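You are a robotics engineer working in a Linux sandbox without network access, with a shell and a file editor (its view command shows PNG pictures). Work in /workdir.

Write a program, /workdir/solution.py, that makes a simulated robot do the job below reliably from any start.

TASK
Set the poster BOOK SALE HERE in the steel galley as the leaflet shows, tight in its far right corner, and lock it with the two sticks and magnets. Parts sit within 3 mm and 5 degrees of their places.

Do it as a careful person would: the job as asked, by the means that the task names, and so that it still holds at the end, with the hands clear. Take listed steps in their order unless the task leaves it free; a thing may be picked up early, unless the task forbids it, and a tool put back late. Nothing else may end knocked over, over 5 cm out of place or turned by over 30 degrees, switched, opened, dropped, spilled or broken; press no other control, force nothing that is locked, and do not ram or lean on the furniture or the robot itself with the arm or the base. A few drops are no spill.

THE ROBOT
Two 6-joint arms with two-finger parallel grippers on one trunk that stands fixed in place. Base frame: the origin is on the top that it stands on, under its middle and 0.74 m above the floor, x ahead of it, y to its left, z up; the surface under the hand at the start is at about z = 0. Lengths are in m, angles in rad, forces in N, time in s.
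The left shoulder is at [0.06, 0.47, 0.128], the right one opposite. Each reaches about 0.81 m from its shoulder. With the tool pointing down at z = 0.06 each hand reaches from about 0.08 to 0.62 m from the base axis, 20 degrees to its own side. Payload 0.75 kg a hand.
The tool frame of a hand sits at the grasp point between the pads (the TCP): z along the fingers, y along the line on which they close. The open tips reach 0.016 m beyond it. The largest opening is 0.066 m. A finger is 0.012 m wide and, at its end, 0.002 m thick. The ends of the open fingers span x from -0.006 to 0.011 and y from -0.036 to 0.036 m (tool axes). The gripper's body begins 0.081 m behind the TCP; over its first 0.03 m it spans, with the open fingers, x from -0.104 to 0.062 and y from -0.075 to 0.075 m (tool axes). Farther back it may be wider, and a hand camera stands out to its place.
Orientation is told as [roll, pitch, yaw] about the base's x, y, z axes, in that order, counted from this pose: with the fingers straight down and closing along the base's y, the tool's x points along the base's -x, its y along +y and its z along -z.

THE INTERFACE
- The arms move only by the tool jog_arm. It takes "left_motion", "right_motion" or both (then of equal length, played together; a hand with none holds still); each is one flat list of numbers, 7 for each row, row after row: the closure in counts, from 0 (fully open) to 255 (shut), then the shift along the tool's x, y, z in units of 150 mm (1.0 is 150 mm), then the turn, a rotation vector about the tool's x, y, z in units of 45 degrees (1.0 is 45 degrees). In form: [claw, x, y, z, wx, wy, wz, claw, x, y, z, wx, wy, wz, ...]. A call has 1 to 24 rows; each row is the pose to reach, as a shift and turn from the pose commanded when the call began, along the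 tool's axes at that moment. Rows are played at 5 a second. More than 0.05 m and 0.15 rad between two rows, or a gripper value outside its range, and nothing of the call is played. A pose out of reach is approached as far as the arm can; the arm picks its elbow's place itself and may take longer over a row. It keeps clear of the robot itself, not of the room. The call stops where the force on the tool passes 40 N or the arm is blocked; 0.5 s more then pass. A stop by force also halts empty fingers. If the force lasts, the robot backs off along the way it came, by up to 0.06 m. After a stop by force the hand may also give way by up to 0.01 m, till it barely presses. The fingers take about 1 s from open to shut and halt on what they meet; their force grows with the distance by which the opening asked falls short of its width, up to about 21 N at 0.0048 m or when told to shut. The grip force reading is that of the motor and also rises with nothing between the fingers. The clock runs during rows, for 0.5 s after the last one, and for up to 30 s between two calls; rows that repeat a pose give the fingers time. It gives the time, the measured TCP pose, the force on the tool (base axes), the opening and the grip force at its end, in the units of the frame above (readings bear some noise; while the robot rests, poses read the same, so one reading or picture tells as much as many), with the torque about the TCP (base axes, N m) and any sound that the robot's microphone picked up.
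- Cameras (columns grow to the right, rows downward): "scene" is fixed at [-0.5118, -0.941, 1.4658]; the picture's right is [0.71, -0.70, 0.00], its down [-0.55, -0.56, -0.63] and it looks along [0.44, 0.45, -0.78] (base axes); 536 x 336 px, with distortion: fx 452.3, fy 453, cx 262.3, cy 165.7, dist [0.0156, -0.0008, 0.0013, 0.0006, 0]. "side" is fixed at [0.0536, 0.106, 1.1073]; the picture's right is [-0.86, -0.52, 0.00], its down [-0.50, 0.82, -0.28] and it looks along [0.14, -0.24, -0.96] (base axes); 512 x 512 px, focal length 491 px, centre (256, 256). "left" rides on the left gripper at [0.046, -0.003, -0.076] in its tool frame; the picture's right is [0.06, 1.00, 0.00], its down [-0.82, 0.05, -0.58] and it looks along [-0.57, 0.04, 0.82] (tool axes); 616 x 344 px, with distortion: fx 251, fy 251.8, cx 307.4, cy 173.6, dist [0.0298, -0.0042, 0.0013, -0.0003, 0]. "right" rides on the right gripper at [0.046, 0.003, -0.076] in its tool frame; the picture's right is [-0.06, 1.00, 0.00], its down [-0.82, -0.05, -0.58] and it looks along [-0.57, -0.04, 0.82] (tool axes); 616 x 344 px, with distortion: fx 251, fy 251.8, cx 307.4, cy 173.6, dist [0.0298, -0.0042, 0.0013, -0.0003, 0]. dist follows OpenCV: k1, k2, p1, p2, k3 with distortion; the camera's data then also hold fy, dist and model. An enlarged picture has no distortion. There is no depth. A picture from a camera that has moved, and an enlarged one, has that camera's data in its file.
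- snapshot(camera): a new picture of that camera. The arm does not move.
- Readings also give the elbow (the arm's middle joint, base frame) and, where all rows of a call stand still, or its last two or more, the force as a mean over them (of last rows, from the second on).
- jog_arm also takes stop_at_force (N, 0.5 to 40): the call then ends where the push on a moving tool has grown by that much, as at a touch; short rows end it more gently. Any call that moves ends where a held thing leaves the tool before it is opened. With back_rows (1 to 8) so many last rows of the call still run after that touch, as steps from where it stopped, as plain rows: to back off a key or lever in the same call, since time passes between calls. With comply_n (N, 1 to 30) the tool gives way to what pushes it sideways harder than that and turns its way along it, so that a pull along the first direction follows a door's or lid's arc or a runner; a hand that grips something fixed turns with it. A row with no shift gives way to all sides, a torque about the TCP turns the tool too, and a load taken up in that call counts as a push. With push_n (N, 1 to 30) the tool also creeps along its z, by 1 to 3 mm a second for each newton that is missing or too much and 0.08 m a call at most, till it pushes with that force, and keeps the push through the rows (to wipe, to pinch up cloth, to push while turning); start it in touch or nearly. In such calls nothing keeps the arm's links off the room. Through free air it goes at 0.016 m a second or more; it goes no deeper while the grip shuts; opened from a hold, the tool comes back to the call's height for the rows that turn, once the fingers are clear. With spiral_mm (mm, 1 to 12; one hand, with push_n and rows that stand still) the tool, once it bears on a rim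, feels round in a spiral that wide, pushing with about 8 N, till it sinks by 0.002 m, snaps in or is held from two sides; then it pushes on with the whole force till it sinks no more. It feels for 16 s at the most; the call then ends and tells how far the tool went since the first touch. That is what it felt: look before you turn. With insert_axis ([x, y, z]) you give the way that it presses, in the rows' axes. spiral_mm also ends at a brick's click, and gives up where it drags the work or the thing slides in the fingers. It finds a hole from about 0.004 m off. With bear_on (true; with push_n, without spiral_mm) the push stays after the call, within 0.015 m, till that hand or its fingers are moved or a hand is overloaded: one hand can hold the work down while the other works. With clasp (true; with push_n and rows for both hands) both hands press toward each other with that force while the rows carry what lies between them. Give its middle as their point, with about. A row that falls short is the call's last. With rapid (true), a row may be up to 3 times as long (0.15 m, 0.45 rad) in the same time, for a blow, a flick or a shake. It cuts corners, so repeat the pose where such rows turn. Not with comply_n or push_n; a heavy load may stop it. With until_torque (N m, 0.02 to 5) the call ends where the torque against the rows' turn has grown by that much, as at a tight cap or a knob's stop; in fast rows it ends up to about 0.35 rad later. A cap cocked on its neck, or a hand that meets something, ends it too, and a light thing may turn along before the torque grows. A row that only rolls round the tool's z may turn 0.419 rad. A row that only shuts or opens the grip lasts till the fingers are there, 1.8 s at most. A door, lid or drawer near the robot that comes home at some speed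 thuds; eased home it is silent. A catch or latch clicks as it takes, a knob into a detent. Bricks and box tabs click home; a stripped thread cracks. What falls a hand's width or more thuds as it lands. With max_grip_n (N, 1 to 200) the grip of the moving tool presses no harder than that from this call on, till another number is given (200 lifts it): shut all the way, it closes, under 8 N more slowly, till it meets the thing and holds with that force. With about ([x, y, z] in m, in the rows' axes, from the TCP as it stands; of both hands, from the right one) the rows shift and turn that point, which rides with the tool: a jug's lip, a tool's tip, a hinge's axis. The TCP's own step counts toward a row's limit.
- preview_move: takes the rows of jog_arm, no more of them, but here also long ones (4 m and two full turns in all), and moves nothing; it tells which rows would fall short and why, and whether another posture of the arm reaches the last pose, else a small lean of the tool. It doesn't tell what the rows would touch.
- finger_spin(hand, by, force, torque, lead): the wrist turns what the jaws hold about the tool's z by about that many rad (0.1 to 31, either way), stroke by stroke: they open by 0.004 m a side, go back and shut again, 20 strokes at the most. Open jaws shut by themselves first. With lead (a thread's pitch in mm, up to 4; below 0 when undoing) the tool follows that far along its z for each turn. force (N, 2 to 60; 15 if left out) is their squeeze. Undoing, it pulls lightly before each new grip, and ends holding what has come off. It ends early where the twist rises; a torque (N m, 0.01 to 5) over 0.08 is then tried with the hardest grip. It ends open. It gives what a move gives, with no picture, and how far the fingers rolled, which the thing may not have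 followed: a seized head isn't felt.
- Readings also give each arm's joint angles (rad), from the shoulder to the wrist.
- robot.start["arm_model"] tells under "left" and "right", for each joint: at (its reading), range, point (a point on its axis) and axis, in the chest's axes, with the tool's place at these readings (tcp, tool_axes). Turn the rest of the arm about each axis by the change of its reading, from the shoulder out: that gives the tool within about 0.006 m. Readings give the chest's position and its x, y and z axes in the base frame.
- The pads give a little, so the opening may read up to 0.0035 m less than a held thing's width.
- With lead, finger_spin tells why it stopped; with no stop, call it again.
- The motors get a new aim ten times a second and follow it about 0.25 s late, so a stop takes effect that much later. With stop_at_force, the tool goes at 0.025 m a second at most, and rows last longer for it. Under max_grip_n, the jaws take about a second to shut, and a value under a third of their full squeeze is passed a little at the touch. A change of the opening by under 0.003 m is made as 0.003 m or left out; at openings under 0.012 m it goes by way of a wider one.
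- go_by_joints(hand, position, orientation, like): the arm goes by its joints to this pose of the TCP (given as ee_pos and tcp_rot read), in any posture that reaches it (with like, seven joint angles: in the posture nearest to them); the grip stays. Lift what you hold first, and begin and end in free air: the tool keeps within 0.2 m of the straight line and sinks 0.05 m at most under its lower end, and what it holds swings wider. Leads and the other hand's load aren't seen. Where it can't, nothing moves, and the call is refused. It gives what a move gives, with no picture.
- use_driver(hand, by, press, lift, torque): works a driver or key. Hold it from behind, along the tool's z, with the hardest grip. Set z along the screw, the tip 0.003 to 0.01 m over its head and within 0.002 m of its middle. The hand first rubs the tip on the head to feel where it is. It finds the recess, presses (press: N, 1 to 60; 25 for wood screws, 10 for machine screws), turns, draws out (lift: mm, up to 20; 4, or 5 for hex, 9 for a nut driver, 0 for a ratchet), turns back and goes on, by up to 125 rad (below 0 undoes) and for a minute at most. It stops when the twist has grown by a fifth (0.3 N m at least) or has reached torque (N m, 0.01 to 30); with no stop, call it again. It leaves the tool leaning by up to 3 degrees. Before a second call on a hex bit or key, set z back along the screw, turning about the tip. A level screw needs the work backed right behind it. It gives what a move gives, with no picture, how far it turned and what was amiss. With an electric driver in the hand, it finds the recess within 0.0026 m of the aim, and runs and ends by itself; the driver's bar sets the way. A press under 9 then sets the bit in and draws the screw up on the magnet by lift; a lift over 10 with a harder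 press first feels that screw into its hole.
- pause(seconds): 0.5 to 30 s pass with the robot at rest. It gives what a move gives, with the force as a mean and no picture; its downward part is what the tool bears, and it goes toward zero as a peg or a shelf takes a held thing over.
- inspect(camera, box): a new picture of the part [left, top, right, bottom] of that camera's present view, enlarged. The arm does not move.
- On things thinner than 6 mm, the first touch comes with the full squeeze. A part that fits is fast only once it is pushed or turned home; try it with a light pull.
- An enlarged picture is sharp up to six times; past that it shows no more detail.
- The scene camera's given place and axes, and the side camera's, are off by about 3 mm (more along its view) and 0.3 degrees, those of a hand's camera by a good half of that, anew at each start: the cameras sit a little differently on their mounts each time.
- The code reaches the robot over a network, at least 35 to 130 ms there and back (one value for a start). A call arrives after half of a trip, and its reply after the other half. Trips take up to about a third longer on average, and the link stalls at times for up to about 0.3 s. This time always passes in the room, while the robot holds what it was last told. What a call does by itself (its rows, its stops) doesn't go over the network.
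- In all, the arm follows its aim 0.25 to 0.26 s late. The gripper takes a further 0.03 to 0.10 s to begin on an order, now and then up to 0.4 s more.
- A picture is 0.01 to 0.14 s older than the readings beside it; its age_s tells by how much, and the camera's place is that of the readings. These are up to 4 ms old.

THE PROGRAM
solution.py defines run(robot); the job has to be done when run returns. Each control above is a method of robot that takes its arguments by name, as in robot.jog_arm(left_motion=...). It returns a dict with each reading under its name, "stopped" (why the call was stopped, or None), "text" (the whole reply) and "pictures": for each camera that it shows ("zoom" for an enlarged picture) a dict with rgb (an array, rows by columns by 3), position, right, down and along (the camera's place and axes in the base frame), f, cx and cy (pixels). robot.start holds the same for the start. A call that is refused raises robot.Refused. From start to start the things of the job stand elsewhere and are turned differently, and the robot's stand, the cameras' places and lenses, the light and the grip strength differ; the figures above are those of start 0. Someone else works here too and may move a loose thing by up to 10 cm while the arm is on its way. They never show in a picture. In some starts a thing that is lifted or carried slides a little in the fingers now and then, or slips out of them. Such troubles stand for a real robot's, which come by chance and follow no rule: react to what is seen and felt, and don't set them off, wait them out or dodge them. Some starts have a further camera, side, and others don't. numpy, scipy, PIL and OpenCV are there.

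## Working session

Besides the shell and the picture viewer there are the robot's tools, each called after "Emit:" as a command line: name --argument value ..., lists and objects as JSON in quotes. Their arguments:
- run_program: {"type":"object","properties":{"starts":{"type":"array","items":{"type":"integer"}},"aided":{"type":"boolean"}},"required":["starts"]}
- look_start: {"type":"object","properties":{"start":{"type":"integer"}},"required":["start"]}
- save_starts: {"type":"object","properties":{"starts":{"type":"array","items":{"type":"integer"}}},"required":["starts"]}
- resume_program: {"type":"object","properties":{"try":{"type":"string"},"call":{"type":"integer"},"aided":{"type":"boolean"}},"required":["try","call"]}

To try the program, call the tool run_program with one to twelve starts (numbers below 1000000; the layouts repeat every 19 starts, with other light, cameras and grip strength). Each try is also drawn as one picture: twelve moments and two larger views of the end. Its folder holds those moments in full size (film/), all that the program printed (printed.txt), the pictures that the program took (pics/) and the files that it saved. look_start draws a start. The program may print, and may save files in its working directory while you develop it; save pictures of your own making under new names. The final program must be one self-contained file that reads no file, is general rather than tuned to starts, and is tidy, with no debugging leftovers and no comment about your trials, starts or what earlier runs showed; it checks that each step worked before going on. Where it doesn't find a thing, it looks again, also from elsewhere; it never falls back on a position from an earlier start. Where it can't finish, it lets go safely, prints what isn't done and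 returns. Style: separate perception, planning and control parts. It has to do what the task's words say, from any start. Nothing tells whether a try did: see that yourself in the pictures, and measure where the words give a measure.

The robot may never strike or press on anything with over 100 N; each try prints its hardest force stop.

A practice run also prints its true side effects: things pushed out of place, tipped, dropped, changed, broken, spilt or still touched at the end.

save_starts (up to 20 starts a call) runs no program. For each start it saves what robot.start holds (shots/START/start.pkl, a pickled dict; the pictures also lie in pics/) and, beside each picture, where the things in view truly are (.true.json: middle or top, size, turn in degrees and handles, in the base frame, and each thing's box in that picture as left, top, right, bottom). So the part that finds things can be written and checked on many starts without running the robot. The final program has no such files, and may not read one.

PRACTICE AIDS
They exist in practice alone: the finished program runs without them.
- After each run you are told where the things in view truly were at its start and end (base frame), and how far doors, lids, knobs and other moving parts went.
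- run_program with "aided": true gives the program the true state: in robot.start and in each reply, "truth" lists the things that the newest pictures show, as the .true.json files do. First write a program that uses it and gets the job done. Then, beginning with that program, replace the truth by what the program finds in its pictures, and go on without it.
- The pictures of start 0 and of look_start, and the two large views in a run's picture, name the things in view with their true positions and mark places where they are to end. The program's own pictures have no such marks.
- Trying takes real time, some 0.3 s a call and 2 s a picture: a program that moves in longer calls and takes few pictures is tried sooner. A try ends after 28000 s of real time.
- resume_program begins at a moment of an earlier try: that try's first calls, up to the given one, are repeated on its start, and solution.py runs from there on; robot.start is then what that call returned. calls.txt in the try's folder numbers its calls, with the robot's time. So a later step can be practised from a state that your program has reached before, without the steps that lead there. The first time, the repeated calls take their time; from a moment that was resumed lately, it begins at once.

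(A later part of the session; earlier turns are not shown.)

Emit:
run_program --starts '[113,116,118,123,124,125,126,127,128,129,130,131]'

```text
start 113: the program ran to its end; ended at 1046 s after 576 calls; force stops 0; side effects: none; picture: runs/026_start113/film.png
truly, at the start (base frame, m): letter b block middle [0.168, -0.315, 0.012], turned -111.0 degrees; letter o block middle [0.277, 0.348, 0.021], turned -8.0 degrees; letter o block middle [0.358, -0.267, 0.021], turned 107.0 degrees; letter k block middle [0.056, 0.092, 0.012], turned 118.0 degrees; thin spacing strip middle [0.405, 0.165, 0.017], turned -90.0 degrees; letter s block middle [0.192, -0.235, 0.012], turned -6.0 degrees; letter a block middle [0.488, 0.001, 0.021], turned 139.0 degrees; letter l block middle [0.495, 0.293, 0.021], turned -162.0 degrees; letter e block middle [0.182, 0.02, 0.012], turned 146.0 degrees; thin spacing strip middle [0.499, 0.155, 0.017], turned 62.0 degrees; letter h block middle [0.333, 0.121, 0.021], turned -86.0 degrees; letter e block middle [0.132, -0.08, 0.012], turned 50.0 degrees; letter r block middle [0.255, -0.191, 0.021], turned -88.0 degrees; letter e block middle [0.395, -0.365, 0.021], turned 37.0 degrees; long side stick middle [0.405, -0.245, 0.017], turned -90.0 degrees; short foot stick middle [0.48, -0.339, 0.017], turned -69.0 degrees
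truly, at the end (base frame, m): letter b block middle [0.419, -0.116, 0.025], turned -90.0 degrees; letter o block middle [0.419, -0.056, 0.025], turned 90.0 degrees; letter o block middle [0.419, -0.086, 0.025], turned -90.0 degrees; letter k block middle [0.419, -0.026, 0.025], turned -90.0 degrees; thin spacing strip middle [0.394, -0.071, 0.021], turned -90.0 degrees; letter s block middle [0.369, -0.116, 0.025], turned -90.0 degrees; letter a block middle [0.369, -0.086, 0.025], turned -90.0 degrees; letter l block middle [0.369, -0.056, 0.025], turned -90.0 degrees; letter e block middle [0.319, -0.086, 0.025], turned -90.0 degrees; thin spacing strip middle [0.344, -0.071, 0.021], turned 90.0 degrees; letter h block middle [0.319, -0.116, 0.025], turned -90.0 degrees; letter e block middle [0.369, -0.026, 0.025], turned -90.0 degrees; letter r block middle [0.319, -0.056, 0.025], turned -90.0 degrees; letter e block middle [0.319, -0.026, 0.025], turned -90.0 degrees; long side stick middle [0.37, -0.001, 0.021], turned 0.0 degrees; short foot stick middle [0.288, -0.072, 0.021], turned -90.0 degrees
The poster is set and locked.
wall 2257 cpu 67 calls 576 pics 133 MB 158

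start 116: the program ran to its end; ended at 1137 s after 611 calls; force stops 0; side effects: none; picture: runs/026_start116/film.png
truly, at the start (base frame, m): letter b block middle [0.215, -0.276, 0.021], turned 24.0 degrees; letter o block middle [0.217, 0.417, 0.021], turned -180.0 degrees; letter o block middle [0.358, -0.211, 0.021], turned 77.0 degrees; letter k block middle [0.089, 0.213, 0.012], turned 133.0 degrees; thin spacing strip middle [0.383, 0.352, 0.017], turned -160.0 degrees; letter s block middle [0.275, -0.147, 0.021], turned 30.0 degrees; letter a block middle [0.508, 0.233, 0.021], turned 87.0 degrees; letter l block middle [0.514, 0.17, 0.02], turned 123.0 degrees; letter e block middle [0.254, 0.203, 0.021], turned -113.0 degrees; thin spacing strip middle [0.44, 0.433, 0.017], turned 176.0 degrees; letter h block middle [0.325, 0.478, 0.021], turned 91.0 degrees; letter e block middle [0.163, 0.076, 0.012], turned -144.0 degrees; letter r block middle [0.195, -0.101, 0.017], turned 127.0 degrees; letter e block middle [0.463, -0.349, 0.021], turned 154.0 degrees; long side stick middle [0.405, -0.145, 0.017], turned -90.0 degrees; short foot stick middle [0.46, -0.131, 0.017], turned -111.0 degrees
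truly, at the end (base frame, m): letter b block middle [0.418, -0.016, 0.025], turned -90.0 degrees; letter o block middle [0.418, 0.014, 0.025], turned -90.0 degrees; letter o block middle [0.418, 0.044, 0.025], turned 90.0 degrees; letter k block middle [0.418, 0.074, 0.025], turned -90.0 degrees; thin spacing strip middle [0.393, 0.029, 0.021], turned 90.0 degrees; letter s block middle [0.368, -0.016, 0.025], turned -90.0 degrees; letter a block middle [0.368, 0.014, 0.025], turned -90.0 degrees; letter l block middle [0.368, 0.044, 0.025], turned -90.0 degrees; letter e block middle [0.368, 0.074, 0.025], turned -90.0 degrees; thin spacing strip middle [0.343, 0.029, 0.021], turned 90.0 degrees; letter h block middle [0.318, -0.016, 0.025], turned -90.0 degrees; letter e block middle [0.318, 0.014, 0.025], turned -90.0 degrees; letter r block middle [0.318, 0.044, 0.025], turned -90.0 degrees; letter e block middle [0.318, 0.074, 0.025], turned -90.0 degrees; long side stick middle [0.369, 0.099, 0.021], turned 180.0 degrees; short foot stick middle [0.287, 0.029, 0.021], turned -90.0 degrees
The poster is set and locked.
wall 2261 cpu 73 calls 611 pics 140 MB 159

start 118: the program ran to its end; ended at 1150 s after 612 calls; force stops 0; side effects: none; picture: runs/026_start118/film.png
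truly, at the start (base frame, m): letter b block middle [0.26, -0.4, 0.021], turned 9.0 degrees; letter o block middle [0.171, 0.363, 0.012], turned -54.0 degrees; letter o block middle [0.333, -0.254, 0.021], turned -88.0 degrees; letter k block middle [0.248, 0.313, 0.021], turned 173.0 degrees; thin spacing strip middle [0.516, 0.235, 0.016], turned 131.0 degrees; letter s block middle [0.255, -0.254, 0.021], turned -90.0 degrees; letter a block middle [0.506, 0.104, 0.021], turned 120.0 degrees; letter l block middle [0.324, 0.302, 0.021], turned -153.0 degrees; letter e block middle [0.176, 0.006, 0.012], turned -16.0 degrees; thin spacing strip middle [0.468, 0.336, 0.017], turned -173.0 degrees; letter h block middle [0.317, 0.198, 0.021], turned 77.0 degrees; letter e block middle [0.166, -0.285, 0.012], turned -174.0 degrees; letter r block middle [0.213, -0.2, 0.021], turned -3.0 degrees; letter e block middle [0.308, -0.339, 0.021], turned -2.0 degrees; long side stick middle [0.405, -0.245, 0.017], turned -90.0 degrees; short foot stick middle [0.492, -0.276, 0.017], turned 89.0 degrees
truly, at the end (base frame, m): letter b block middle [0.419, -0.115, 0.025], turned -90.0 degrees; letter o block middle [0.418, -0.055, 0.025], turned 90.0 degrees; letter o block middle [0.419, -0.085, 0.025], turned -90.0 degrees; letter k block middle [0.418, -0.025, 0.025], turned -90.0 degrees; thin spacing strip middle [0.394, -0.071, 0.021], turned 90.0 degrees; letter s block middle [0.369, -0.116, 0.025], turned -90.0 degrees; letter a block middle [0.369, -0.086, 0.025], turned -90.0 degrees; letter l block middle [0.368, -0.056, 0.025], turned -90.0 degrees; letter e block middle [0.368, -0.026, 0.025], turned -90.0 degrees; thin spacing strip middle [0.344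, -0.071, 0.021], turned 90.0 degrees; letter h block middle [0.319, -0.116, 0.025], turned -90.0 degrees; letter e block middle [0.319, -0.086, 0.025], turned -90.0 degrees; letter r block middle [0.319, -0.056, 0.025], turned -90.0 degrees; letter e block middle [0.318, -0.026, 0.025], turned -90.0 degrees; long side stick middle [0.369, -0.001, 0.021], turned -180.0 degrees; short foot stick middle [0.288, -0.071, 0.021], turned 90.0 degrees
The poster is set and locked.
wall 2414 cpu 73 calls 612 pics 146 MB 159

start 123: the program ran to its end; ended at 1137 s after 627 calls; force stops 0; side effects: none; picture: runs/026_start123/film.png
truly, at the start (base frame, m): letter b block middle [0.201, -0.408, 0.018], turned 168.0 degrees; letter o block middle [0.106, 0.072, 0.012], turned -100.0 degrees; letter o block middle [0.332, -0.275, 0.021], turned -50.0 degrees; letter k block middle [0.177, 0.314, 0.012], turned -77.0 degrees; thin spacing strip middle [0.297, 0.224, 0.017], turned -88.0 degrees; letter s block middle [0.175, -0.182, 0.012], turned -56.0 degrees; letter a block middle [0.488, -0.043, 0.021], turned -150.0 degrees; letter l block middle [0.387, 0.366, 0.021], turned 161.0 degrees; letter e block middle [0.188, 0.147, 0.016], turned 77.0 degrees; thin spacing strip middle [0.518, 0.175, 0.016], turned -32.0 degrees; letter h block middle [0.352, 0.165, 0.021], turned 175.0 degrees; letter e block middle [0.169, -0.3, 0.012], turned 161.0 degrees; letter r block middle [0.237, -0.22, 0.021], turned 173.0 degrees; letter e block middle [0.376, -0.459, 0.02], turned -41.0 degrees; long side stick middle [0.392, -0.283, 0.017], turned -87.0 degrees; short foot stick middle [0.46, -0.245, 0.017], turned -90.0 degrees
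truly, at the end (base frame, m): letter b block middle [0.419, -0.116, 0.025], turned -90.0 degrees; letter o block middle [0.419, -0.056, 0.025], turned -90.0 degrees; letter o block middle [0.419, -0.086, 0.025], turned 90.0 degrees; letter k block middle [0.418, -0.026, 0.025], turned -90.0 degrees; thin spacing strip middle [0.394, -0.071, 0.021], turned 90.0 degrees; letter s block middle [0.369, -0.116, 0.025], turned -90.0 degrees; letter a block middle [0.369, -0.086, 0.025], turned -90.0 degrees; letter l block middle [0.369, -0.056, 0.025], turned -90.0 degrees; letter e block middle [0.318, -0.027, 0.025], turned -90.0 degrees; thin spacing strip middle [0.344, -0.072, 0.021], turned -90.0 degrees; letter h block middle [0.319, -0.117, 0.025], turned -90.0 degrees; letter e block middle [0.368, -0.026, 0.025], turned -90.0 degrees; letter r block middle [0.319, -0.057, 0.025], turned -90.0 degrees; letter e block middle [0.319, -0.087, 0.025], turned -90.0 degrees; long side stick middle [0.369, -0.001, 0.021], turned 0.0 degrees; short foot stick middle [0.288, -0.072, 0.021], turned -90.0 degrees
The poster is set and locked.
wall 2393 cpu 75 calls 627 pics 142 MB 158

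start 124: the program ran to its end; ended at 1115 s after 581 calls; force stops 0; side effects: none; picture: runs/026_start124/film.png
truly, at the start (base frame, m): letter b block middle [0.116, -0.2, 0.012], turned 69.0 degrees; letter o block middle [0.233, 0.185, 0.021], turned 48.0 degrees; letter o block middle [0.32, -0.289, 0.021], turned -158.0 degrees; letter k block middle [0.174, 0.33, 0.012], turned 46.0 degrees; thin spacing strip middle [0.427, 0.347, 0.017], turned 19.0 degrees; letter s block middle [0.241, -0.257, 0.021], turned 172.0 degrees; letter a block middle [0.3, 0.354, 0.021], turned -85.0 degrees; letter l block middle [0.348, 0.133, 0.021], turned -65.0 degrees; letter e block middle [0.171, 0.091, 0.012], turned 98.0 degrees; thin spacing strip middle [0.448, 0.213, 0.017], turned -149.0 degrees; letter h block middle [0.487, 0.123, 0.021], turned 7.0 degrees; letter e block middle [0.222, -0.446, 0.021], turned 19.0 degrees; letter r block middle [0.198, -0.191, 0.018], turned 56.0 degrees; letter e block middle [0.284, -0.451, 0.021], turned 17.0 degrees; long side stick middle [0.405, -0.245, 0.017], turned -90.0 degrees; short foot stick middle [0.447, -0.312, 0.017], turned 86.0 degrees
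truly, at the end (base frame, m): letter b block middle [0.419, -0.116, 0.025], turned -90.0 degrees; letter o block middle [0.419, -0.056, 0.025], turned -90.0 degrees; letter o block middle [0.419, -0.086, 0.025], turned 90.0 degrees; letter k block middle [0.419, -0.026, 0.025], turned -90.0 degrees; thin spacing strip middle [0.344, -0.071, 0.021], turned -90.0 degrees; letter s block middle [0.369, -0.116, 0.025], turned -90.0 degrees; letter a block middle [0.369, -0.086, 0.025], turned -90.0 degrees; letter l block middle [0.369, -0.056, 0.025], turned -90.0 degrees; letter e block middle [0.319, -0.027, 0.025], turned -90.0 degrees; thin spacing strip middle [0.394, -0.071, 0.021], turned 90.0 degrees; letter h block middle [0.319, -0.117, 0.025], turned -90.0 degrees; letter e block middle [0.369, -0.026, 0.025], turned -90.0 degrees; letter r block middle [0.319, -0.057, 0.025], turned -90.0 degrees; letter e block middle [0.319, -0.087, 0.025], turned -90.0 degrees; long side stick middle [0.37, -0.001, 0.021], turned 0.0 degrees; short foot stick middle [0.288, -0.072, 0.021], turned 90.0 degrees
The poster is set and locked.
wall 2530 cpu 70 calls 581 pics 138 MB 158

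start 125: the program ran to its end; ended at 1113 s after 592 calls; force stops 0; side effects: none; picture: runs/026_start125/film.png
truly, at the start (base frame, m): letter b block middle [0.223, -0.34, 0.021], turned -124.0 degrees; letter o block middle [0.268, 0.389, 0.021], turned 178.0 degrees; letter o block middle [0.306, -0.258, 0.021], turned 0.0 degrees; letter k block middle [0.196, 0.336, 0.017], turned -7.0 degrees; thin spacing strip middle [0.31, 0.405, 0.017], turned -86.0 degrees; letter s block middle [0.18, -0.128, 0.012], turned 2.0 degrees; letter a block middle [0.494, 0.163, 0.021], turned -81.0 degrees; letter l block middle [0.367, 0.378, 0.021], turned 153.0 degrees; letter e block middle [0.229, 0.154, 0.021], turned -66.0 degrees; thin spacing strip middle [0.518, 0.084, 0.016], turned -25.0 degrees; letter h block middle [0.503, 0.31, 0.021], turned -115.0 degrees; letter e block middle [0.222, -0.414, 0.018], turned -140.0 degrees; letter r block middle [0.241, -0.207, 0.021], turned -36.0 degrees; letter e block middle [0.447, -0.369, 0.021], turned -9.0 degrees; long side stick middle [0.405, -0.195, 0.017], turned -90.0 degrees; short foot stick middle [0.46, -0.195, 0.017], turned -90.0 degrees
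truly, at the end (base frame, m): letter b block middle [0.419, -0.066, 0.025], turned -90.0 degrees; letter o block middle [0.419, -0.007, 0.025], turned -90.0 degrees; letter o block middle [0.419, -0.037, 0.025], turned 90.0 degrees; letter k block middle [0.419, 0.023, 0.025], turned -90.0 degrees; thin spacing strip middle [0.394, -0.022, 0.021], turned -90.0 degrees; letter s block middle [0.369, -0.067, 0.025], turned -90.0 degrees; letter a block middle [0.369, -0.037, 0.025], turned -90.0 degrees; letter l block middle [0.369, -0.007, 0.025], turned -90.0 degrees; letter e block middle [0.369, 0.023, 0.025], turned -90.0 degrees; thin spacing strip middle [0.344, -0.022, 0.021], turned -90.0 degrees; letter h block middle [0.319, -0.067, 0.025], turned -90.0 degrees; letter e block middle [0.319, 0.023, 0.025], turned -90.0 degrees; letter r block middle [0.319, -0.007, 0.025], turned -90.0 degrees; letter e block middle [0.319, -0.037, 0.025], turned -90.0 degrees; long side stick middle [0.37, 0.048, 0.021], turned -180.0 degrees; short foot stick middle [0.288, -0.022, 0.021], turned -90.0 degrees
The poster is set and locked.
wall 2432 cpu 80 calls 592 pics 141 MB 158

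start 126: the program ran to its end; ended at 1446 s after 705 calls; force stops 1, the hardest at 40 N; side effects: none; picture: runs/026_start126/film.png
truly, at the start (base frame, m): letter b block middle [0.226, -0.365, 0.018], turned 53.0 degrees; letter o block middle [0.262, 0.291, 0.021], turned -106.0 degrees; letter o block middle [0.289, -0.283, 0.021], turned -31.0 degrees; letter k block middle [0.165, 0.318, 0.012], turned 177.0 degrees; thin spacing strip middle [0.5, 0.286, 0.017], turned -108.0 degrees; letter s block middle [0.173, -0.089, 0.012], turned 102.0 degrees; letter a block middle [0.518, 0.131, 0.018], turned 157.0 degrees; letter l block middle [0.399, 0.472, 0.021], turned -116.0 degrees; letter e block middle [0.181, 0.212, 0.012], turned 62.0 degrees; thin spacing strip middle [0.45, 0.265, 0.017], turned -90.0 degrees; letter h block middle [0.4, 0.411, 0.021], turned 131.0 degrees; letter e block middle [0.166, 0.015, 0.012], turned 83.0 degrees; letter r block middle [0.234, -0.122, 0.021], turned 2.0 degrees; letter e block middle [0.371, -0.26, 0.021], turned -26.0 degrees; long side stick middle [0.405, -0.145, 0.017], turned -90.0 degrees; short foot stick middle [0.466, -0.26, 0.017], turned -64.0 degrees
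truly, at the end (base frame, m): letter b block middle [0.42, -0.017, 0.025], turned -90.0 degrees; letter o block middle [0.42, 0.013, 0.025], turned 90.0 degrees; letter o block middle [0.42, 0.043, 0.025], turned 90.0 degrees; letter k block middle [0.419, 0.073, 0.025], turned -90.0 degrees; thin spacing strip middle [0.5, 0.286, 0.017], turned -108.0 degrees; letter s block middle [0.369, -0.016, 0.025], turned -91.0 degrees; letter a block middle [0.283, 0.029, 0.025], turned 0.0 degrees; letter l block middle [0.399, 0.472, 0.021], turned -116.0 degrees; letter e block middle [0.181, 0.212, 0.012], turned 62.0 degrees; thin spacing strip middle [0.395, 0.029, 0.021], turned 90.0 degrees; letter h block middle [0.4, 0.411, 0.021], turned 131.0 degrees; letter e block middle [0.166, 0.015, 0.012], turned 83.0 degrees; letter r block middle [0.234, -0.122, 0.021], turned 2.0 degrees; letter e block middle [0.371, -0.26, 0.021], turned -25.0 degrees; long side stick middle [0.405, -0.145, 0.017], turned -90.0 degrees; short foot stick middle [0.466, -0.26, 0.017], turned -64.0 degrees
Setback: the grasp missed
Setback: the grasp missed
Setback: something is in the hand's way
Setback: something is in the hand's way
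Setback: something is in the hand's way
Setback: something is in the hand's way
Setback: something is in the hand's way
Setback: something is in the hand's way
Setback: something is in the hand's way
Setback: stopped in row 4 (left hand): the force on the tool passed its limit at 40 N (the readings are from after the stop); the commanded pose is now the measured one
Setback: something is in the hand's way
Setback: something is in the hand's way
Setback: something is in the hand's way
Setback: something is in the hand's way
Setback: something is in the hand's way
Setback: something is in the hand's way
Setback: something is in the hand's way
Setback: something is in the hand's way
Setback: something is in the hand's way
Setback: something is in the hand's way
Setback: something is in the hand's way
Setback: something is in the hand's way
Setback: something is in the hand's way
Setback: something is in the hand's way
Setback: something is in the hand's way
Setback: something is in the hand's way
Setback: something is in the hand's way
Setback: something is in the hand's way
Setback: something is in the hand's way
Setback: something is in the hand's way
Setback: something is in the hand's way
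Stopped: no way was found to set letter 2 (A) of SALE. Not done: letter 2 (A) of SALE, letter 3 (L) of SALE, letter 4 (E) of SALE, the strip after SALE, letter 1 (H) of HERE, letter 2 (E) of HERE, letter 3 (R) of HERE, letter 4 (E) of HERE, the foot stick, the side stick, the foot magnet, the side magnet
wall 2931 cpu 186 calls 705 pics 174 MB 158

start 127: the program ran to its end; ended at 1248 s after 629 calls; force stops 0; side effects: none; picture: runs/026_start127/film.png
truly, at the start (base frame, m): letter b block middle [0.191, -0.353, 0.016], turned -10.0 degrees; letter o block middle [0.258, 0.359, 0.021], turned 9.0 degrees; letter o block middle [0.322, -0.315, 0.021], turned -178.0 degrees; letter k block middle [0.169, 0.27, 0.012], turned 80.0 degrees; thin spacing strip middle [0.467, 0.199, 0.017], turned -156.0 degrees; letter s block middle [0.175, -0.281, 0.012], turned -56.0 degrees; letter a block middle [0.508, 0.306, 0.021], turned 15.0 degrees; letter l block middle [0.408, 0.276, 0.021], turned 105.0 degrees; letter e block middle [0.2, 0.12, 0.018], turned 36.0 degrees; thin spacing strip middle [0.496, 0.08, 0.017], turned -64.0 degrees; letter h block middle [0.312, 0.307, 0.021], turned -97.0 degrees; letter e block middle [0.141, -0.069, 0.012], turned 15.0 degrees; letter r block middle [0.266, -0.166, 0.021], turned -94.0 degrees; letter e block middle [0.487, -0.427, 0.021], turned -137.0 degrees; long side stick middle [0.405, -0.245, 0.017], turned -90.0 degrees; short foot stick middle [0.482, -0.226, 0.017], turned -81.0 degrees
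truly, at the end (base frame, m): letter b block middle [0.419, -0.117, 0.025], turned -90.0 degrees; letter o block middle [0.419, -0.057, 0.025], turned 90.0 degrees; letter o block middle [0.419, -0.087, 0.025], turned 90.0 degrees; letter k block middle [0.419, -0.027, 0.025], turned -90.0 degrees; thin spacing strip middle [0.394, -0.072, 0.021], turned 90.0 degrees; letter s block middle [0.369, -0.117, 0.025], turned -90.0 degrees; letter a block middle [0.369, -0.087, 0.025], turned -90.0 degrees; letter l block middle [0.369, -0.057, 0.025], turned -90.0 degrees; letter e block middle [0.319, -0.027, 0.025], turned -90.0 degrees; thin spacing strip middle [0.344, -0.072, 0.021], turned -90.0 degrees; letter h block middle [0.319, -0.117, 0.025], turned -90.0 degrees; letter e block middle [0.319, -0.087, 0.025], turned -90.0 degrees; letter r block middle [0.319, -0.057, 0.025], turned -90.0 degrees; letter e block middle [0.369, -0.027, 0.025], turned -90.0 degrees; long side stick middle [0.37, -0.002, 0.021], turned 0.0 degrees; short foot stick middle [0.288, -0.073, 0.021], turned 90.0 degrees
The poster is set and locked.
wall 2546 cpu 80 calls 629 pics 150 MB 158

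start 128: the program ran to its end; ended at 1148 s after 608 calls; force stops 0; side effects: none; picture: runs/026_start128/film.png
truly, at the start (base frame, m): letter b block middle [0.199, -0.431, 0.018], turned -83.0 degrees; letter o block middle [0.227, 0.363, 0.021], turned 102.0 degrees; letter o block middle [0.444, -0.45, 0.021], turned 113.0 degrees; letter k block middle [0.169, 0.224, 0.012], turned 90.0 degrees; thin spacing strip middle [0.405, 0.165, 0.017], turned -90.0 degrees; letter s block middle [0.255, -0.197, 0.021], turned 165.0 degrees; letter a block middle [0.453, 0.233, 0.021], turned 1.0 degrees; letter l block middle [0.337, 0.206, 0.021], turned 161.0 degrees; letter e block middle [0.2, 0.142, 0.017], turned -2.0 degrees; thin spacing strip middle [0.48, 0.123, 0.017], turned -23.0 degrees; letter h block middle [0.337, 0.104, 0.021], turned 100.0 degrees; letter e block middle [0.191, -0.349, 0.017], turned 45.0 degrees; letter r block middle [0.176, -0.286, 0.012], turned -54.0 degrees; letter e block middle [0.299, -0.26, 0.021], turned -143.0 degrees; long side stick middle [0.405, -0.245, 0.017], turned -90.0 degrees; short foot stick middle [0.46, -0.245, 0.017], turned -90.0 degrees
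truly, at the end (base frame, m): letter b block middle [0.419, -0.116, 0.025], turned -90.0 degrees; letter o block middle [0.419, -0.056, 0.025], turned -90.0 degrees; letter o block middle [0.419, -0.086, 0.025], turned -90.0 degrees; letter k block middle [0.419, -0.026, 0.025], turned -90.0 degrees; thin spacing strip middle [0.394, -0.071, 0.021], turned -90.0 degrees; letter s block middle [0.369, -0.116, 0.025], turned -90.0 degrees; letter a block middle [0.369, -0.086, 0.025], turned -90.0 degrees; letter l block middle [0.369, -0.056, 0.025], turned -90.0 degrees; letter e block middle [0.319, -0.026, 0.025], turned -90.0 degrees; thin spacing strip middle [0.344, -0.071, 0.021], turned -90.0 degrees; letter h block middle [0.319, -0.116, 0.025], turned -90.0 degrees; letter e block middle [0.369, -0.026, 0.025], turned -90.0 degrees; letter r block middle [0.319, -0.056, 0.025], turned -90.0 degrees; letter e block middle [0.319, -0.086, 0.025], turned -90.0 degrees; long side stick middle [0.37, -0.001, 0.021], turned 0.0 degrees; short foot stick middle [0.288, -0.072, 0.021], turned -90.0 degrees
The poster is set and locked.
wall 2409 cpu 79 calls 608 pics 141 MB 159

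start 129: the program ran to its end; ended at 1099 s after 586 calls; force stops 0; side effects: none; picture: runs/026_start129/film.png
truly, at the start (base frame, m): letter b block middle [0.25, -0.344, 0.021], turned -170.0 degrees; letter o block middle [0.14, 0.097, 0.012], turned 113.0 degrees; letter o block middle [0.331, -0.35, 0.021], turned 130.0 degrees; letter k block middle [0.171, 0.261, 0.012], turned -140.0 degrees; thin spacing strip middle [0.37, 0.309, 0.017], turned -179.0 degrees; letter s block middle [0.237, -0.275, 0.021], turned 106.0 degrees; letter a block middle [0.333, 0.269, 0.021], turned 4.0 degrees; letter l block middle [0.5, 0.104, 0.021], turned -12.0 degrees; letter e block middle [0.255, 0.121, 0.021], turned -92.0 degrees; thin spacing strip middle [0.514, 0.201, 0.016], turned -147.0 degrees; letter h block middle [0.293, 0.197, 0.021], turned -100.0 degrees; letter e block middle [0.167, -0.351, 0.012], turned -32.0 degrees; letter r block middle [0.194, -0.189, 0.017], turned 154.0 degrees; letter e block middle [0.392, -0.468, 0.017], turned -178.0 degrees; long side stick middle [0.405, -0.245, 0.017], turned -90.0 degrees; short foot stick middle [0.458, -0.274, 0.017], turned 79.0 degrees
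truly, at the end (base frame, m): letter b block middle [0.419, -0.116, 0.025], turned -90.0 degrees; letter o block middle [0.419, -0.056, 0.025], turned 90.0 degrees; letter o block middle [0.419, -0.086, 0.025], turned -90.0 degrees; letter k block middle [0.418, -0.026, 0.025], turned -90.0 degrees; thin spacing strip middle [0.344, -0.071, 0.021], turned 90.0 degrees; letter s block middle [0.369, -0.116, 0.025], turned -90.0 degrees; letter a block middle [0.369, -0.086, 0.025], turned -90.0 degrees; letter l block middle [0.369, -0.056, 0.025], turned -90.0 degrees; letter e block middle [0.319, -0.086, 0.025], turned -90.0 degrees; thin spacing strip middle [0.394, -0.071, 0.021], turned 90.0 degrees; letter h block middle [0.319, -0.116, 0.025], turned -90.0 degrees; letter e block middle [0.319, -0.026, 0.025], turned -90.0 degrees; letter r block middle [0.319, -0.056, 0.025], turned -90.0 degrees; letter e block middle [0.369, -0.026, 0.025], turned -90.0 degrees; long side stick middle [0.368, -0.001, 0.021], turned 0.0 degrees; short foot stick middle [0.288, -0.072, 0.021], turned 90.0 degrees
The poster is set and locked.
wall 2375 cpu 83 calls 586 pics 143 MB 161

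start 130: the program ran to its end; ended at 1131 s after 613 calls; force stops 0; side effects: none; picture: runs/026_start130/film.png
truly, at the start (base frame, m): letter b block middle [0.175, -0.393, 0.012], turned 140.0 degrees; letter o block middle [0.169, 0.299, 0.012], turned 78.0 degrees; letter o block middle [0.441, -0.403, 0.021], turned 88.0 degrees; letter k block middle [0.238, 0.14, 0.021], turned 177.0 degrees; thin spacing strip middle [0.511, 0.272, 0.017], turned -160.0 degrees; letter s block middle [0.266, -0.347, 0.021], turned -97.0 degrees; letter a block middle [0.486, -0.036, 0.021], turned 76.0 degrees; letter l block middle [0.356, 0.086, 0.021], turned 3.0 degrees; letter e block middle [0.173, 0.086, 0.012], turned -83.0 degrees; thin spacing strip middle [0.481, 0.101, 0.017], turned -100.0 degrees; letter h block middle [0.391, 0.33, 0.021], turned 12.0 degrees; letter e block middle [0.189, -0.115, 0.016], turned -155.0 degrees; letter r block middle [0.179, -0.295, 0.012], turned 175.0 degrees; letter e block middle [0.362, -0.526, 0.017], turned -23.0 degrees; long side stick middle [0.425, -0.297, 0.017], turned -92.0 degrees; short foot stick middle [0.487, -0.267, 0.017], turned 74.0 degrees
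truly, at the end (base frame, m): letter b block middle [0.418, -0.166, 0.025], turned -90.0 degrees; letter o block middle [0.418, -0.106, 0.025], turned 90.0 degrees; letter o block middle [0.418, -0.136, 0.025], turned 90.0 degrees; letter k block middle [0.418, -0.076, 0.025], turned -90.0 degrees; thin spacing strip middle [0.343, -0.121, 0.021], turned 90.0 degrees; letter s block middle [0.368, -0.166, 0.025], turned -90.0 degrees; letter a block middle [0.368, -0.136, 0.025], turned -90.0 degrees; letter l block middle [0.368, -0.106, 0.025], turned -90.0 degrees; letter e block middle [0.318, -0.076, 0.025], turned -90.0 degrees; thin spacing strip middle [0.393, -0.121, 0.021], turned -90.0 degrees; letter h block middle [0.318, -0.166, 0.025], turned -90.0 degrees; letter e block middle [0.368, -0.076, 0.025], turned -90.0 degrees; letter r block middle [0.318, -0.106, 0.025], turned -90.0 degrees; letter e block middle [0.318, -0.136, 0.025], turned -90.0 degrees; long side stick middle [0.369, -0.051, 0.021], turned -180.0 degrees; short foot stick middle [0.287, -0.122, 0.021], turned 90.0 degrees
The poster is set and locked.
wall 2346 cpu 83 calls 613 pics 148 MB 159

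start 131: the program ran to its end; ended at 1085 s after 583 calls; force stops 0; side effects: none; picture: runs/026_start131/film.png
truly, at the start (base frame, m): letter b block middle [0.174, -0.334, 0.012], turned -10.0 degrees; letter o block middle [0.166, 0.363, 0.012], turned 101.0 degrees; letter o block middle [0.388, -0.348, 0.021], turned -88.0 degrees; letter k block middle [0.175, 0.21, 0.012], turned 53.0 degrees; thin spacing strip middle [0.517, 0.138, 0.016], turned -35.0 degrees; letter s block middle [0.255, -0.254, 0.021], turned -90.0 degrees; letter a block middle [0.333, 0.393, 0.019], turned -52.0 degrees; letter l block middle [0.367, 0.276, 0.021], turned -32.0 degrees; letter e block middle [0.186, 0.128, 0.016], turned -106.0 degrees; thin spacing strip middle [0.494, -0.015, 0.017], turned 72.0 degrees; letter h block middle [0.387, 0.111, 0.021], turned -84.0 degrees; letter e block middle [0.254, -0.397, 0.021], turned -38.0 degrees; letter r block middle [0.175, -0.19, 0.012], turned 115.0 degrees; letter e block middle [0.443, -0.401, 0.021], turned -7.0 degrees; long side stick middle [0.405, -0.245, 0.017], turned -90.0 degrees; short foot stick middle [0.481, -0.157, 0.017], turned 75.0 degrees
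truly, at the end (base frame, m): letter b block middle [0.419, -0.116, 0.025], turned -90.0 degrees; letter o block middle [0.419, -0.056, 0.025], turned -90.0 degrees; letter o block middle [0.419, -0.086, 0.025], turned -90.0 degrees; letter k block middle [0.419, -0.026, 0.025], turned -90.0 degrees; thin spacing strip middle [0.344, -0.071, 0.021], turned -90.0 degrees; letter s block middle [0.369, -0.116, 0.025], turned -90.0 degrees; letter a block middle [0.369, -0.086, 0.025], turned -90.0 degrees; letter l block middle [0.369, -0.056, 0.025], turned -90.0 degrees; letter e block middle [0.319, -0.026, 0.025], turned -90.0 degrees; thin spacing strip middle [0.394, -0.071, 0.021], turned 90.0 degrees; letter h block middle [0.319, -0.116, 0.025], turned -90.0 degrees; letter e block middle [0.319, -0.086, 0.025], turned -90.0 degrees; letter r block middle [0.319, -0.056, 0.025], turned -90.0 degrees; letter e block middle [0.369, -0.026, 0.025], turned -90.0 degrees; long side stick middle [0.369, -0.001, 0.021], turned 0.0 degrees; short foot stick middle [0.288, -0.072, 0.021], turned 90.0 degrees
The poster is set and locked.
wall 2322 cpu 73 calls 583 pics 138 MB 159
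```

```bash
cd /workdir; grep -n "plan letter 2 (A)" runs/026_start126/log.txt | head -3; awk '/plan letter 2 \(A\)/{f=1} f' runs/026_start126/log.txt | head -120 | cut -c1-200
```

```text
222:[231 p63 t416] plan letter 2 (A) of SALE RELAY left cost 6.9 A(515 130 19 y158 t23 s0.80 b0.0) w 42 gap 66 lean -28 cpu 0.8
226:[235 p64 t430] plan letter 2 (A) of SALE RELAY left cost 6.0 A(517 131 19 y158 t22 s0.97 b0.0) w 42 gap 66 lean -28 cpu 0.8
248:[256 p67 t471] plan letter 2 (A) of SALE RELAY left cost 7.1 strip(392 30 35 y90 t2 s0.90 b0.0) w 8 gap 14 lean -0 cpu 2.6
[231 p63 t416] plan letter 2 (A) of SALE RELAY left cost 6.9 A(515 130 19 y158 t23 s0.80 b0.0) w 42 gap 66 lean -28 cpu 0.8
[232 p63 t422]    follow r [ -67.7 -456.1  121.6] to [ 259.9 -469.8  187.9] miss [-0.6 -0.7 -0.7] rot 0.4  gap 65.5
[234 p63 t430]    follow l [ 257.2 -337.2 -122.6] to [524.2 129.9  66. ] miss [-1.1  0.1  0.9] rot 0.2  gap 66.0
[235 p64 t430]   look l fix [ 1.1 -0.2  0.2] 0.2 cpu 0.4  | K -0.1 0.0 0.0 s0.82; stri -0.1 -0.0 -0.2 s0.92; S 0.2 0.0 0.2 s0.85;
[235 p64 t430] plan letter 2 (A) of SALE RELAY left cost 6.0 A(517 131 19 y158 t22 s0.97 b0.0) w 42 gap 66 lean -28 cpu 0.8
[236 p64 t433]    follow l [ -3.1   2.1 -24.9] to [521.3 130.8  42.4] miss [ 0.4  0.4 -1.5] rot 0.2  gap 66.0
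[237 p64 t434]    follow l [ -5.   -0.2 -22.1] to [516.7 131.   18.8] miss [0.2 0.1 1.1] rot 0.2  gap 66.0
[238 p64 t436]    grip 0 -> 40.9
[239 p64 t438]    follow l [ 9.  -0.3 45.6] to [525.9 130.7  65.9] miss [-0.9 -0.8 -0.6] rot 0.1  gap 40.9
[240 p64 t440]    follow l [ 0.   0.  10.8] to [523.9 130.1  75.8] miss [ 0.3 -0.3 -0.1] rot 0.1  gap 40.9
[242 p64 t448]    follow l [-229.5 -103.5   -9. ] to [280.2  30.   69.6] miss [0.9 1.  0.7] rot 0.1  gap 40.9
[243 p65 t448]   look l fix [-0.1 -0.3 -0.4] 0.2 cpu 0.2 load [ 0.9  0.2 -0.1] [ 0.3  2.1 -0.1] s0.85 | O 0.2 0.2 0.1 s0.94; K -0.1 0.0 0.0 s0.82; S 0.1 -0.1 -0.1 s0.93;
[244 p65 t450]    follow l [ -0.7  -1.1 -20.6] to [280.9  29.8  49.1] miss [-0.   1.3  0.5] rot 0.2  gap 40.9
[245 p65 t451]    follow l [  0.   -1.3 -20.5] to [280.9  29.8  29.1] miss [ 0.4 -0.6  1.5] rot 0.2  gap 40.9
[246 p65 t452]    follow l [-0.3  0.6 -1.5] to [280.9  29.8  29.1] miss [ 0.4 -0.7  1.8] rot 0.2  gap 40.9
[247 p65 t454]    follow l [-0.3  0.7 -1.8] to [280.9  29.8  29.1] miss [ 0.4 -0.7  1.8] rot 0.2  gap 40.9
[248 p65 t455]    follow l [-0.3  0.7 -1.8] to [280.9  29.8  29.1] miss [ 0.3 -1.   1.8] rot 0.1  gap 40.9
[249 p65 t457]    follow l [-0.2  1.  -7.8] to [280.9  29.8  23.1] miss [-1.  -0.1  2.8] rot 0.3 F gap 40.9
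[250 p65 t458]    grip 48 -> 47.9
[251 p65 t460]    follow l [ 0.  0. 48.] to [280.1  29.6  73.9] miss [ 0.5 -0.7 -1.6] rot 0.1  gap 47.9
[252 p65 t461]    grip 66 -> 65.8
[253 p66 t461]   look l fix [ 0.1 -0.5 -0.6] 0.1 cpu 0.2  | O 0.2 0.0 0.0 s0.94; K 0.1 -0.0 -0.0 s0.86; S -0.1 -0.2 -0.3 s0.89;
[253 p66 t461] plan the strip after BOOK LOOK right cost 0.7
[254 p66 t466]    follow l [-27.4 440.  117.5] to [259.9 470.2 187.9] miss [0.3 0.2 0.1] rot 0.3  gap 65.8
[255 p66 t471]    follow r [ 129.   470.7 -104.3] to [391.6   8.8  85. ] miss [-0.9  2.4  0.5] rot 0.1  gap 65.5
[256 p67 t471]   look r fix [-1.8 -0.8 -0.7] 0.3 cpu 0.3  NEW strip(392 30 35 y90 t2 s0.90 b0.0) | K 0.2 -0.1 -0.1 s0.97; stri 0.2 -0.5 -0.0 s0.96; S 0.0 -0.3 -0.1 s0.80;
[256 p67 t471] plan letter 2 (A) of SALE RELAY left cost 7.1 strip(392 30 35 y90 t2 s0.90 b0.0) w 8 gap 14 lean -0 cpu 2.6
[257 p67 t478]    follow r [-129.2 -472.4  103.8] to [ 259.9 -469.8  187.9] miss [-0.3 -1.3  0.6] rot 0.3  gap 65.5
[258 p67 t482]    follow l [ 127.7 -419.7 -103.8] to [391.7  54.3  84.3] miss [-1.1 -0.5  1.1] rot 0.1  gap 65.8
[259 p68 t482]   look l fix [ 0.1 -0.1 -0.3] 0.2 cpu 0.5  | K 0.3 -0.1 -0.1 s0.95; stri 0.1 -0.1 0.0 s0.94; S 0.1 -0.3 -0.1 s0.97;
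[259 p68 t482] plan letter 2 (A) of SALE RELAY left cost 0.3 strip(391 38 42 y90 t7 s0.82 b0.0) w 8 gap 22 lean 7 cpu 0.5
[260 p68 t485]    follow l [ -1.6   8.5 -16.2] to [390.5  61.5  68.9] miss [-0.8 -0.6 -0.7] rot 0.3  gap 22.2
[261 p68 t487]    follow l [  1.7   1.9 -23.2] to [391.3  62.8  45. ] miss [-1.8  0.2 -0.7] rot 0.4  gap 22.2
[262 p68 t488]    follow l [ 1.8 -0.1  0.7] to [391.3  62.8  45. ] miss [-0.6 -1.5  0.8] rot 0.2  gap 22.2
[263 p68 t489]    follow l [ 0.7  1.5 -0.8] to [391.3  62.8  45. ] miss [-0.2 -0.6 -0.5] rot 0.1  gap 22.2
[264 p68 t490]    grip 0 -> 0.0
[265 p68 t492]    grip 22 -> 22.9
[265 p68 t492] RECOVER 'the grasp missed'
[265 p68 t492] plan letter 2 (A) of SALE RELAY right cost 2.2 strip(391 38 42 y90 t7 s0.82 b0.0) w 8 gap 20 lean -28 cpu 0.8
[266 p68 t494]    follow l [ 0.   0.  29.4] to [391.4  62.3  74.4] miss [ 0.7 -0.6  1.9] rot 0.1  gap 22.9
[267 p68 t499]    follow l [-127.8  411.6  111.6] to [259.9 470.2 187.9] miss [-0.7 -0.  -0.1] rot 0.1  gap 65.5
[268 p68 t503]    follow r [ 125.9  519.6 -100.3] to [389.7  60.2  92.9] miss [ 0.1 -1.9  0.8] rot 0.2  gap 65.5
[269 p69 t503]   look r fix [-1.9 -0.7 -0.7] 0.2 cpu 0.4  | K 0.3 -0.1 -0.1 s0.95; stri 0.1 -0.1 0.0 s0.94; S 0.1 -0.4 -0.1 s0.89;
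[269 p69 t503] plan letter 2 (A) of SALE RELAY right cost 2.2 strip(392 35 40 y90 t7 s0.82 b0.0) w 8 gap 18 lean -28 cpu 0.9
[270 p69 t506]    follow r [  0.5   2.4 -26.9] to [390.8  59.2  66.5] miss [-0.7 -0.8 -4. ] rot 0.4  gap 17.8
[271 p69 t508]    follow r [0.6 0.7 4. ] to [390.8  59.2  66.5] miss [0.8 0.9 2.3] rot 0.2  gap 17.8
[272 p69 t509]    follow r [-0.8 -0.8 -2.3] to [390.8  59.2  66.5] miss [-0.2 -0.1 -0.4] rot 0.2  gap 17.8
[273 p69 t511]    follow r [  1.3   1.  -23.6] to [392.   60.1  42.6] miss [-0.8 -0.5 -1.3] rot 0.4  gap 17.8
[274 p69 t512]    follow r [0.9 0.4 1.3] to [392.   60.1  42.6] miss [-0.5  0.   0.5] rot 0.3  gap 17.8
[275 p69 t513]    grip 0 -> 0.0
[276 p69 t514]    grip 18 -> 18.0
[276 p69 t514] RECOVER 'the grasp missed'
[277 p69 t516]    follow r [ 0.  0. 48.] to [391.4  60.2  91.3] miss [-0.6  0.   0.8] rot 0.1  gap 18.0
[278 p69 t518]    grip 66 -> 66.0
[279 p70 t518]   look r fix [-1.9 -0.6 -0.7] 0.3 cpu 0.4  | K 0.3 -0.3 -0.1 s0.96; stri 0.1 -0.1 0.0 s0.94; S 0.1 -0.5 -0.1 s0.90;
[279 p70 t518] plan the strip after BOOK LOOK left cost 0.7
[280 p70 t523]    follow r [-129.9 -519.2   98.2] to [ 259.9 -469.8  187.9] miss [-0.9  0.2 -0.1] rot 0.1  gap 66.0
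[281 p70 t527]    follow l [ 129.2 -412.8 -104.9] to [391.6  48.8  85. ] miss [-0.8  0.2 -0.3] rot 0.1  gap 65.5
[282 p71 t527]   look l fix [ 0.8  0.1 -0.1] 0.2 cpu 0.4  | K 0.2 -0.2 -0.0 s0.94; stri 0.1 -0.1 0.0 s0.94; S 0.1 -0.5 -0.0 s0.96;
[282 p71 t527] plan the strip after BOOK LOOK left cost 1.2
[284 p71 t537]    follow l [-27.6 -28.2   0.3] to [371.6  28.8  85. ] miss [-0.6 -1.3 -0.5] rot 0.2  gap 65.5
[285 p72 t537]   look l fix [ 0.7  1.2 -0.5] 0.3 cpu 0.4  | K 0.3 -0.2 -0.1 s0.94; stri -0.3 -0.4 -0.2 s0.87; S 0.1 -0.3 -0.1 s0.90;
[285 p72 t537] plan letter 2 (A) of SALE RELAY left cost 36.6 strip(395 32 17 y90 t90 s0.93 b0.0) w 16 gap 22 lean 0 cpu 1.2
[286 p72 t543]    follow l [ 32.6  28.6 -17. ] to [395.5  56.6  65. ] miss [-0.6 -0.5  0. ] rot 0.2  gap 65.5
[287 p73 t543]   look l fix [-0.4  0.2 -0.6] 0.2 cpu 0.2  | K 0.3 -0.2 -0.2 s0.95; stri 0.0 -0.1 -0.1 s0.96; S 0.1 -0.4 -0.0 s0.97;
[287 p73 t543] plan letter 2 (A) of SALE RELAY left cost 35.8 strip(395 32 17 y90 t90 s0.93 b0.0) w 16 gap 22 lean 0 cpu 1.1
[288 p73 t546]    follow l [ -0.1   1.1 -23.7] to [395.5  56.6  41. ] miss [-2.   0.9 -1. ] rot 0.1  gap 22.2
[289 p73 t548]    follow l [  2.   -0.9 -23. ] to [395.5  56.6  17. ] miss [ 0.5 -1.7 18.6] rot 1.3  gap 21.5
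[290 p73 t549]    follow l [ -0.3   1.4 -18.6] to [395.5  56.6  17. ] miss [ 0.8 -2.1 18.5] rot 1.4  gap 21.1
[290 p73 t549] RECOVER "something is in the hand's way"
[291 p73 t551]    follow l [ 0.  0. 48.] to [396.4  54.5  83.5] miss [ 0.8 -0.9  0.9] rot 0.3  gap 22.2
[292 p73 t552]    grip 66 -> 66.0
[293 p74 t552]   look l fix [-0.4  0.1 -0.2] 0.2 cpu 0.3  | K 0.3 -0.2 -0.1 s0.98; stri 0.1 0.3 -0.1 s0.96; S 0.1 -0.5 0.0 s0.97;
[293 p74 t552] plan letter 2 (A) of SALE RELAY left cost 37.8 strip(395 32 17 y90 t90 s0.93 b0.0) w 16 gap 22 lean 0 cpu 1.2
[294 p74 t556]    follow l [ -2.    3.  -44.2] to [395.5  56.6  41. ] miss [-1.1 -0.7 -1.5] rot 0.1  gap 22.3
[295 p74 t557]    follow l [  1.1   0.7 -22.5] to [395.5  56.6  17. ] miss [ 0.3 -2.  18.5] rot 1.3  gap 20.7
[296 p74 t559]    follow l [ -0.1   1.7 -18.6] to [395.5  56.6  17. ] miss [ 0.5 -2.2 18.5] rot 1.5  gap 20.7
[296 p74 t559] RECOVER "something is in the hand's way"
[297 p74 t561]    follow l [ 0.  0. 48.] to [396.   54.3  83.5] miss [0.2 0.1 1.5] rot 0.1  gap 22.3
[298 p74 t562]    grip 66 -> 65.8
[299 p75 t562]   look l fix [-0.4  0.3 -0.2] 0.2 cpu 0.3  | K 0.2 -0.1 -0.4 s0.97; stri 0.1 0.2 0.0 s0.94; S 0.0 -0.5 0.0 s0.97;
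[299 p75 t562] plan letter 2 (A) of SALE RELAY left cost 39.7 strip(395 32 17 y90 t90 s1.00 b0.0) w 16 gap 22 lean 0 cpu 1.1
[300 p75 t565]    follow l [ -1.2   1.7 -44.7] to [395.4  56.6  41. ] miss [-0.5  0.1 -1.9] rot 0.2  gap 22.3
[301 p75 t567]    follow l [  0.5  -0.1 -22.1] to [395.4  56.6  17. ] miss [ 1.5 -1.9 18.5] rot 1.3  gap 21.1
[302 p75 t569]    follow l [ -1.3   1.6 -18.5] to [395.4  56.6  17. ] miss [ 1.5 -2.2 18.6] rot 1.6  gap 21.3
[302 p75 t569] RECOVER "something is in the hand's way"
[303 p75 t570]    follow l [ 0.  0. 48.] to [396.9  54.4  83.6] miss [-0.4 -1.2  0.4] rot 0.1  gap 22.3
[304 p75 t572]    grip 66 -> 65.8
[305 p76 t572]   look l fix [-0.6  0.5 -0.5] 0.3 cpu 0.2  | K 0.3 -0.3 -0.2 s0.98; stri 0.2 0.3 0.0 s0.94; S 0.0 -0.6 0.0 s0.97;
[305 p76 t572] plan letter 2 (A) of SALE RELAY left cost 41.0 strip(395 32 17 y90 t90 s1.00 b0.0) w 16 gap 22 lean 0 cpu 1.1
[306 p76 t575]    follow l [ -1.6   3.4 -43.3] to [395.3  56.6  41. ] miss [-0.7 -0.1 -1.4] rot 0.1  gap 22.5
[307 p76 t577]    follow l [  0.7   0.1 -22.6] to [395.3  56.6  17. ] miss [ 0.2 -1.4 19.5] rot 1.2  gap 21.0
[308 p76 t578]    follow l [  0.    1.1 -19.5] to [395.3  56.6  17. ] miss [ 1.1 -2.6 18.6] rot 1.5  gap 21.6
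[308 p76 t578] RECOVER "something is in the hand's way"
[309 p76 t580]    follow l [ 0.  0. 48.] to [396.5  54.   83.6] miss [-0.1  0.6 -0.3] rot 0.1  gap 22.5
[310 p76 t582]    grip 66 -> 66.0
[311 p77 t582]   look l fix [-0.7  0.7 -0.3] 0.3 cpu 0.3  | K 0.3 -0.2 -0.2 s0.97; stri 0.2 -0.0 0.0 s0.94; S 0.0 -0.6 0.1 s0.98;
[311 p77 t582] plan letter 2 (A) of SALE RELAY left cost 42.6 strip(395 32 17 y90 t90 s1.00 b0.0) w 16 gap 22 lean 0 cpu 1.2
[312 p77 t585]    follow l [ -1.5   4.4 -43.6] to [395.3  56.6  41. ] miss [-0.9 -0.6 -0.3] rot 0.1  gap 22.6
[313 p77 t587]    follow l [  0.9   0.6 -23.7] to [395.3  56.6  17. ] miss [-0.5 -2.2 18.3] rot 1.2  gap 20.8
[314 p77 t588]    follow l [  0.6   1.9 -18.3] to [395.3  56.6  17. ] miss [-0.3 -2.4 18.3] rot 1.3  gap 20.8
[314 p77 t588] RECOVER "something is in the hand's way"
[315 p77 t590]    follow l [ 0.  0. 48.] to [395.   54.1  83.3] miss [ 0.3 -0.1  1.2] rot 0.3  gap 22.6
[316 p77 t592]    grip 66 -> 66.0
[317 p78 t592]   look l fix [-0.9  0.9 -0.1] 0.3 cpu 0.3  | K 0.4 0.0 -0.2 s0.97; stri 0.2 0.1 0.0 s0.92; S 0.0 -0.6 0.0 s0.97;
[317 p78 t592] plan letter 2 (A) of SALE RELAY left cost 44.1 strip(395 32 17 y90 t90 s0.99 b0.0) w 16 gap 22 lean 0 cpu 1.1
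[318 p78 t596]    follow l [  0.3   0.  -43.8] to [395.4  56.6  41. ] miss [0.3 0.2 0.3] rot 0.0  gap 22.3
[319 p78 t597]    follow l [ -0.3  -0.2 -24.3] to [395.4  56.6  17. ] miss [ 1.  -1.3 19.4] rot 1.4  gap 21.0
[320 p78 t598]    follow l [ -0.8   1.  -19.4] to [395.4  56.6  17. ] miss [ 2.4 -2.7 19. ] rot 1.7  gap 21.5
[320 p78 t598] RECOVER "something is in the hand's way"
[321 p78 t600]    follow l [ 0.  0. 48.] to [397.8  53.9  84. ] miss [ 0.6 -0.2 -0.6] rot 0.2  gap 22.3
[322 p78 t602]    grip 66 -> 65.7
[323 p79 t602]   look l fix [-0.9  0.6 -0.3] 0.3 cpu 0.3  | K 0.2 -0.3 -0.2 s0.97; stri 0.1 0.2 0.0 s0.95; S 0.0 -0.7 0.1 s0.95;
[323 p79 t602] plan letter 2 (A) of SALE RELAY right cost 44.9 strip(395 32 17 y90 t90 s0.99 b0.0) w 16 gap 22 lean 0 cpu 1.1
[324 p79 t608]    follow l [-135.9  417.7  104.2] to [259.9 470.2 187.9] miss [-0.3  0.2  1.2] rot 0.2  gap 65.7
[325 p79 t612]    follow r [ 133.1  475.5 -122.5] to [395.4   6.6  65. ] miss [ 0.4 -0.1 -0.5] rot 0.2  gap 66.0
[326 p80 t612]   look r fix [-0.4  1.6 -0.3] 0.2 cpu 0.2  | K 0.2 -0.2 -0.2 s0.89; stri 0.2 -0.2 0.1 s0.91; S 0.2 -0.6 -0.1 s0.92;
[326 p80 t612] plan letter 2 (A) of SALE RELAY right cost 44.0 strip(395 32 17 y90 t90 s0.99 b0.0) w 16 gap 22 lean 0 cpu 1.1
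[327 p80 t616]    follow r [  0.1   0.6 -23.2] to [395.4   6.6  41. ] miss [-0.4 -0.7 -2.2] rot 0.5  gap 21.7
[328 p80 t617]    follow r [  0.3   0.6 -21.8] to [395.4   6.6  17. ] miss [-0.   1.9 19.2] rot 1.4  gap 20.8
```

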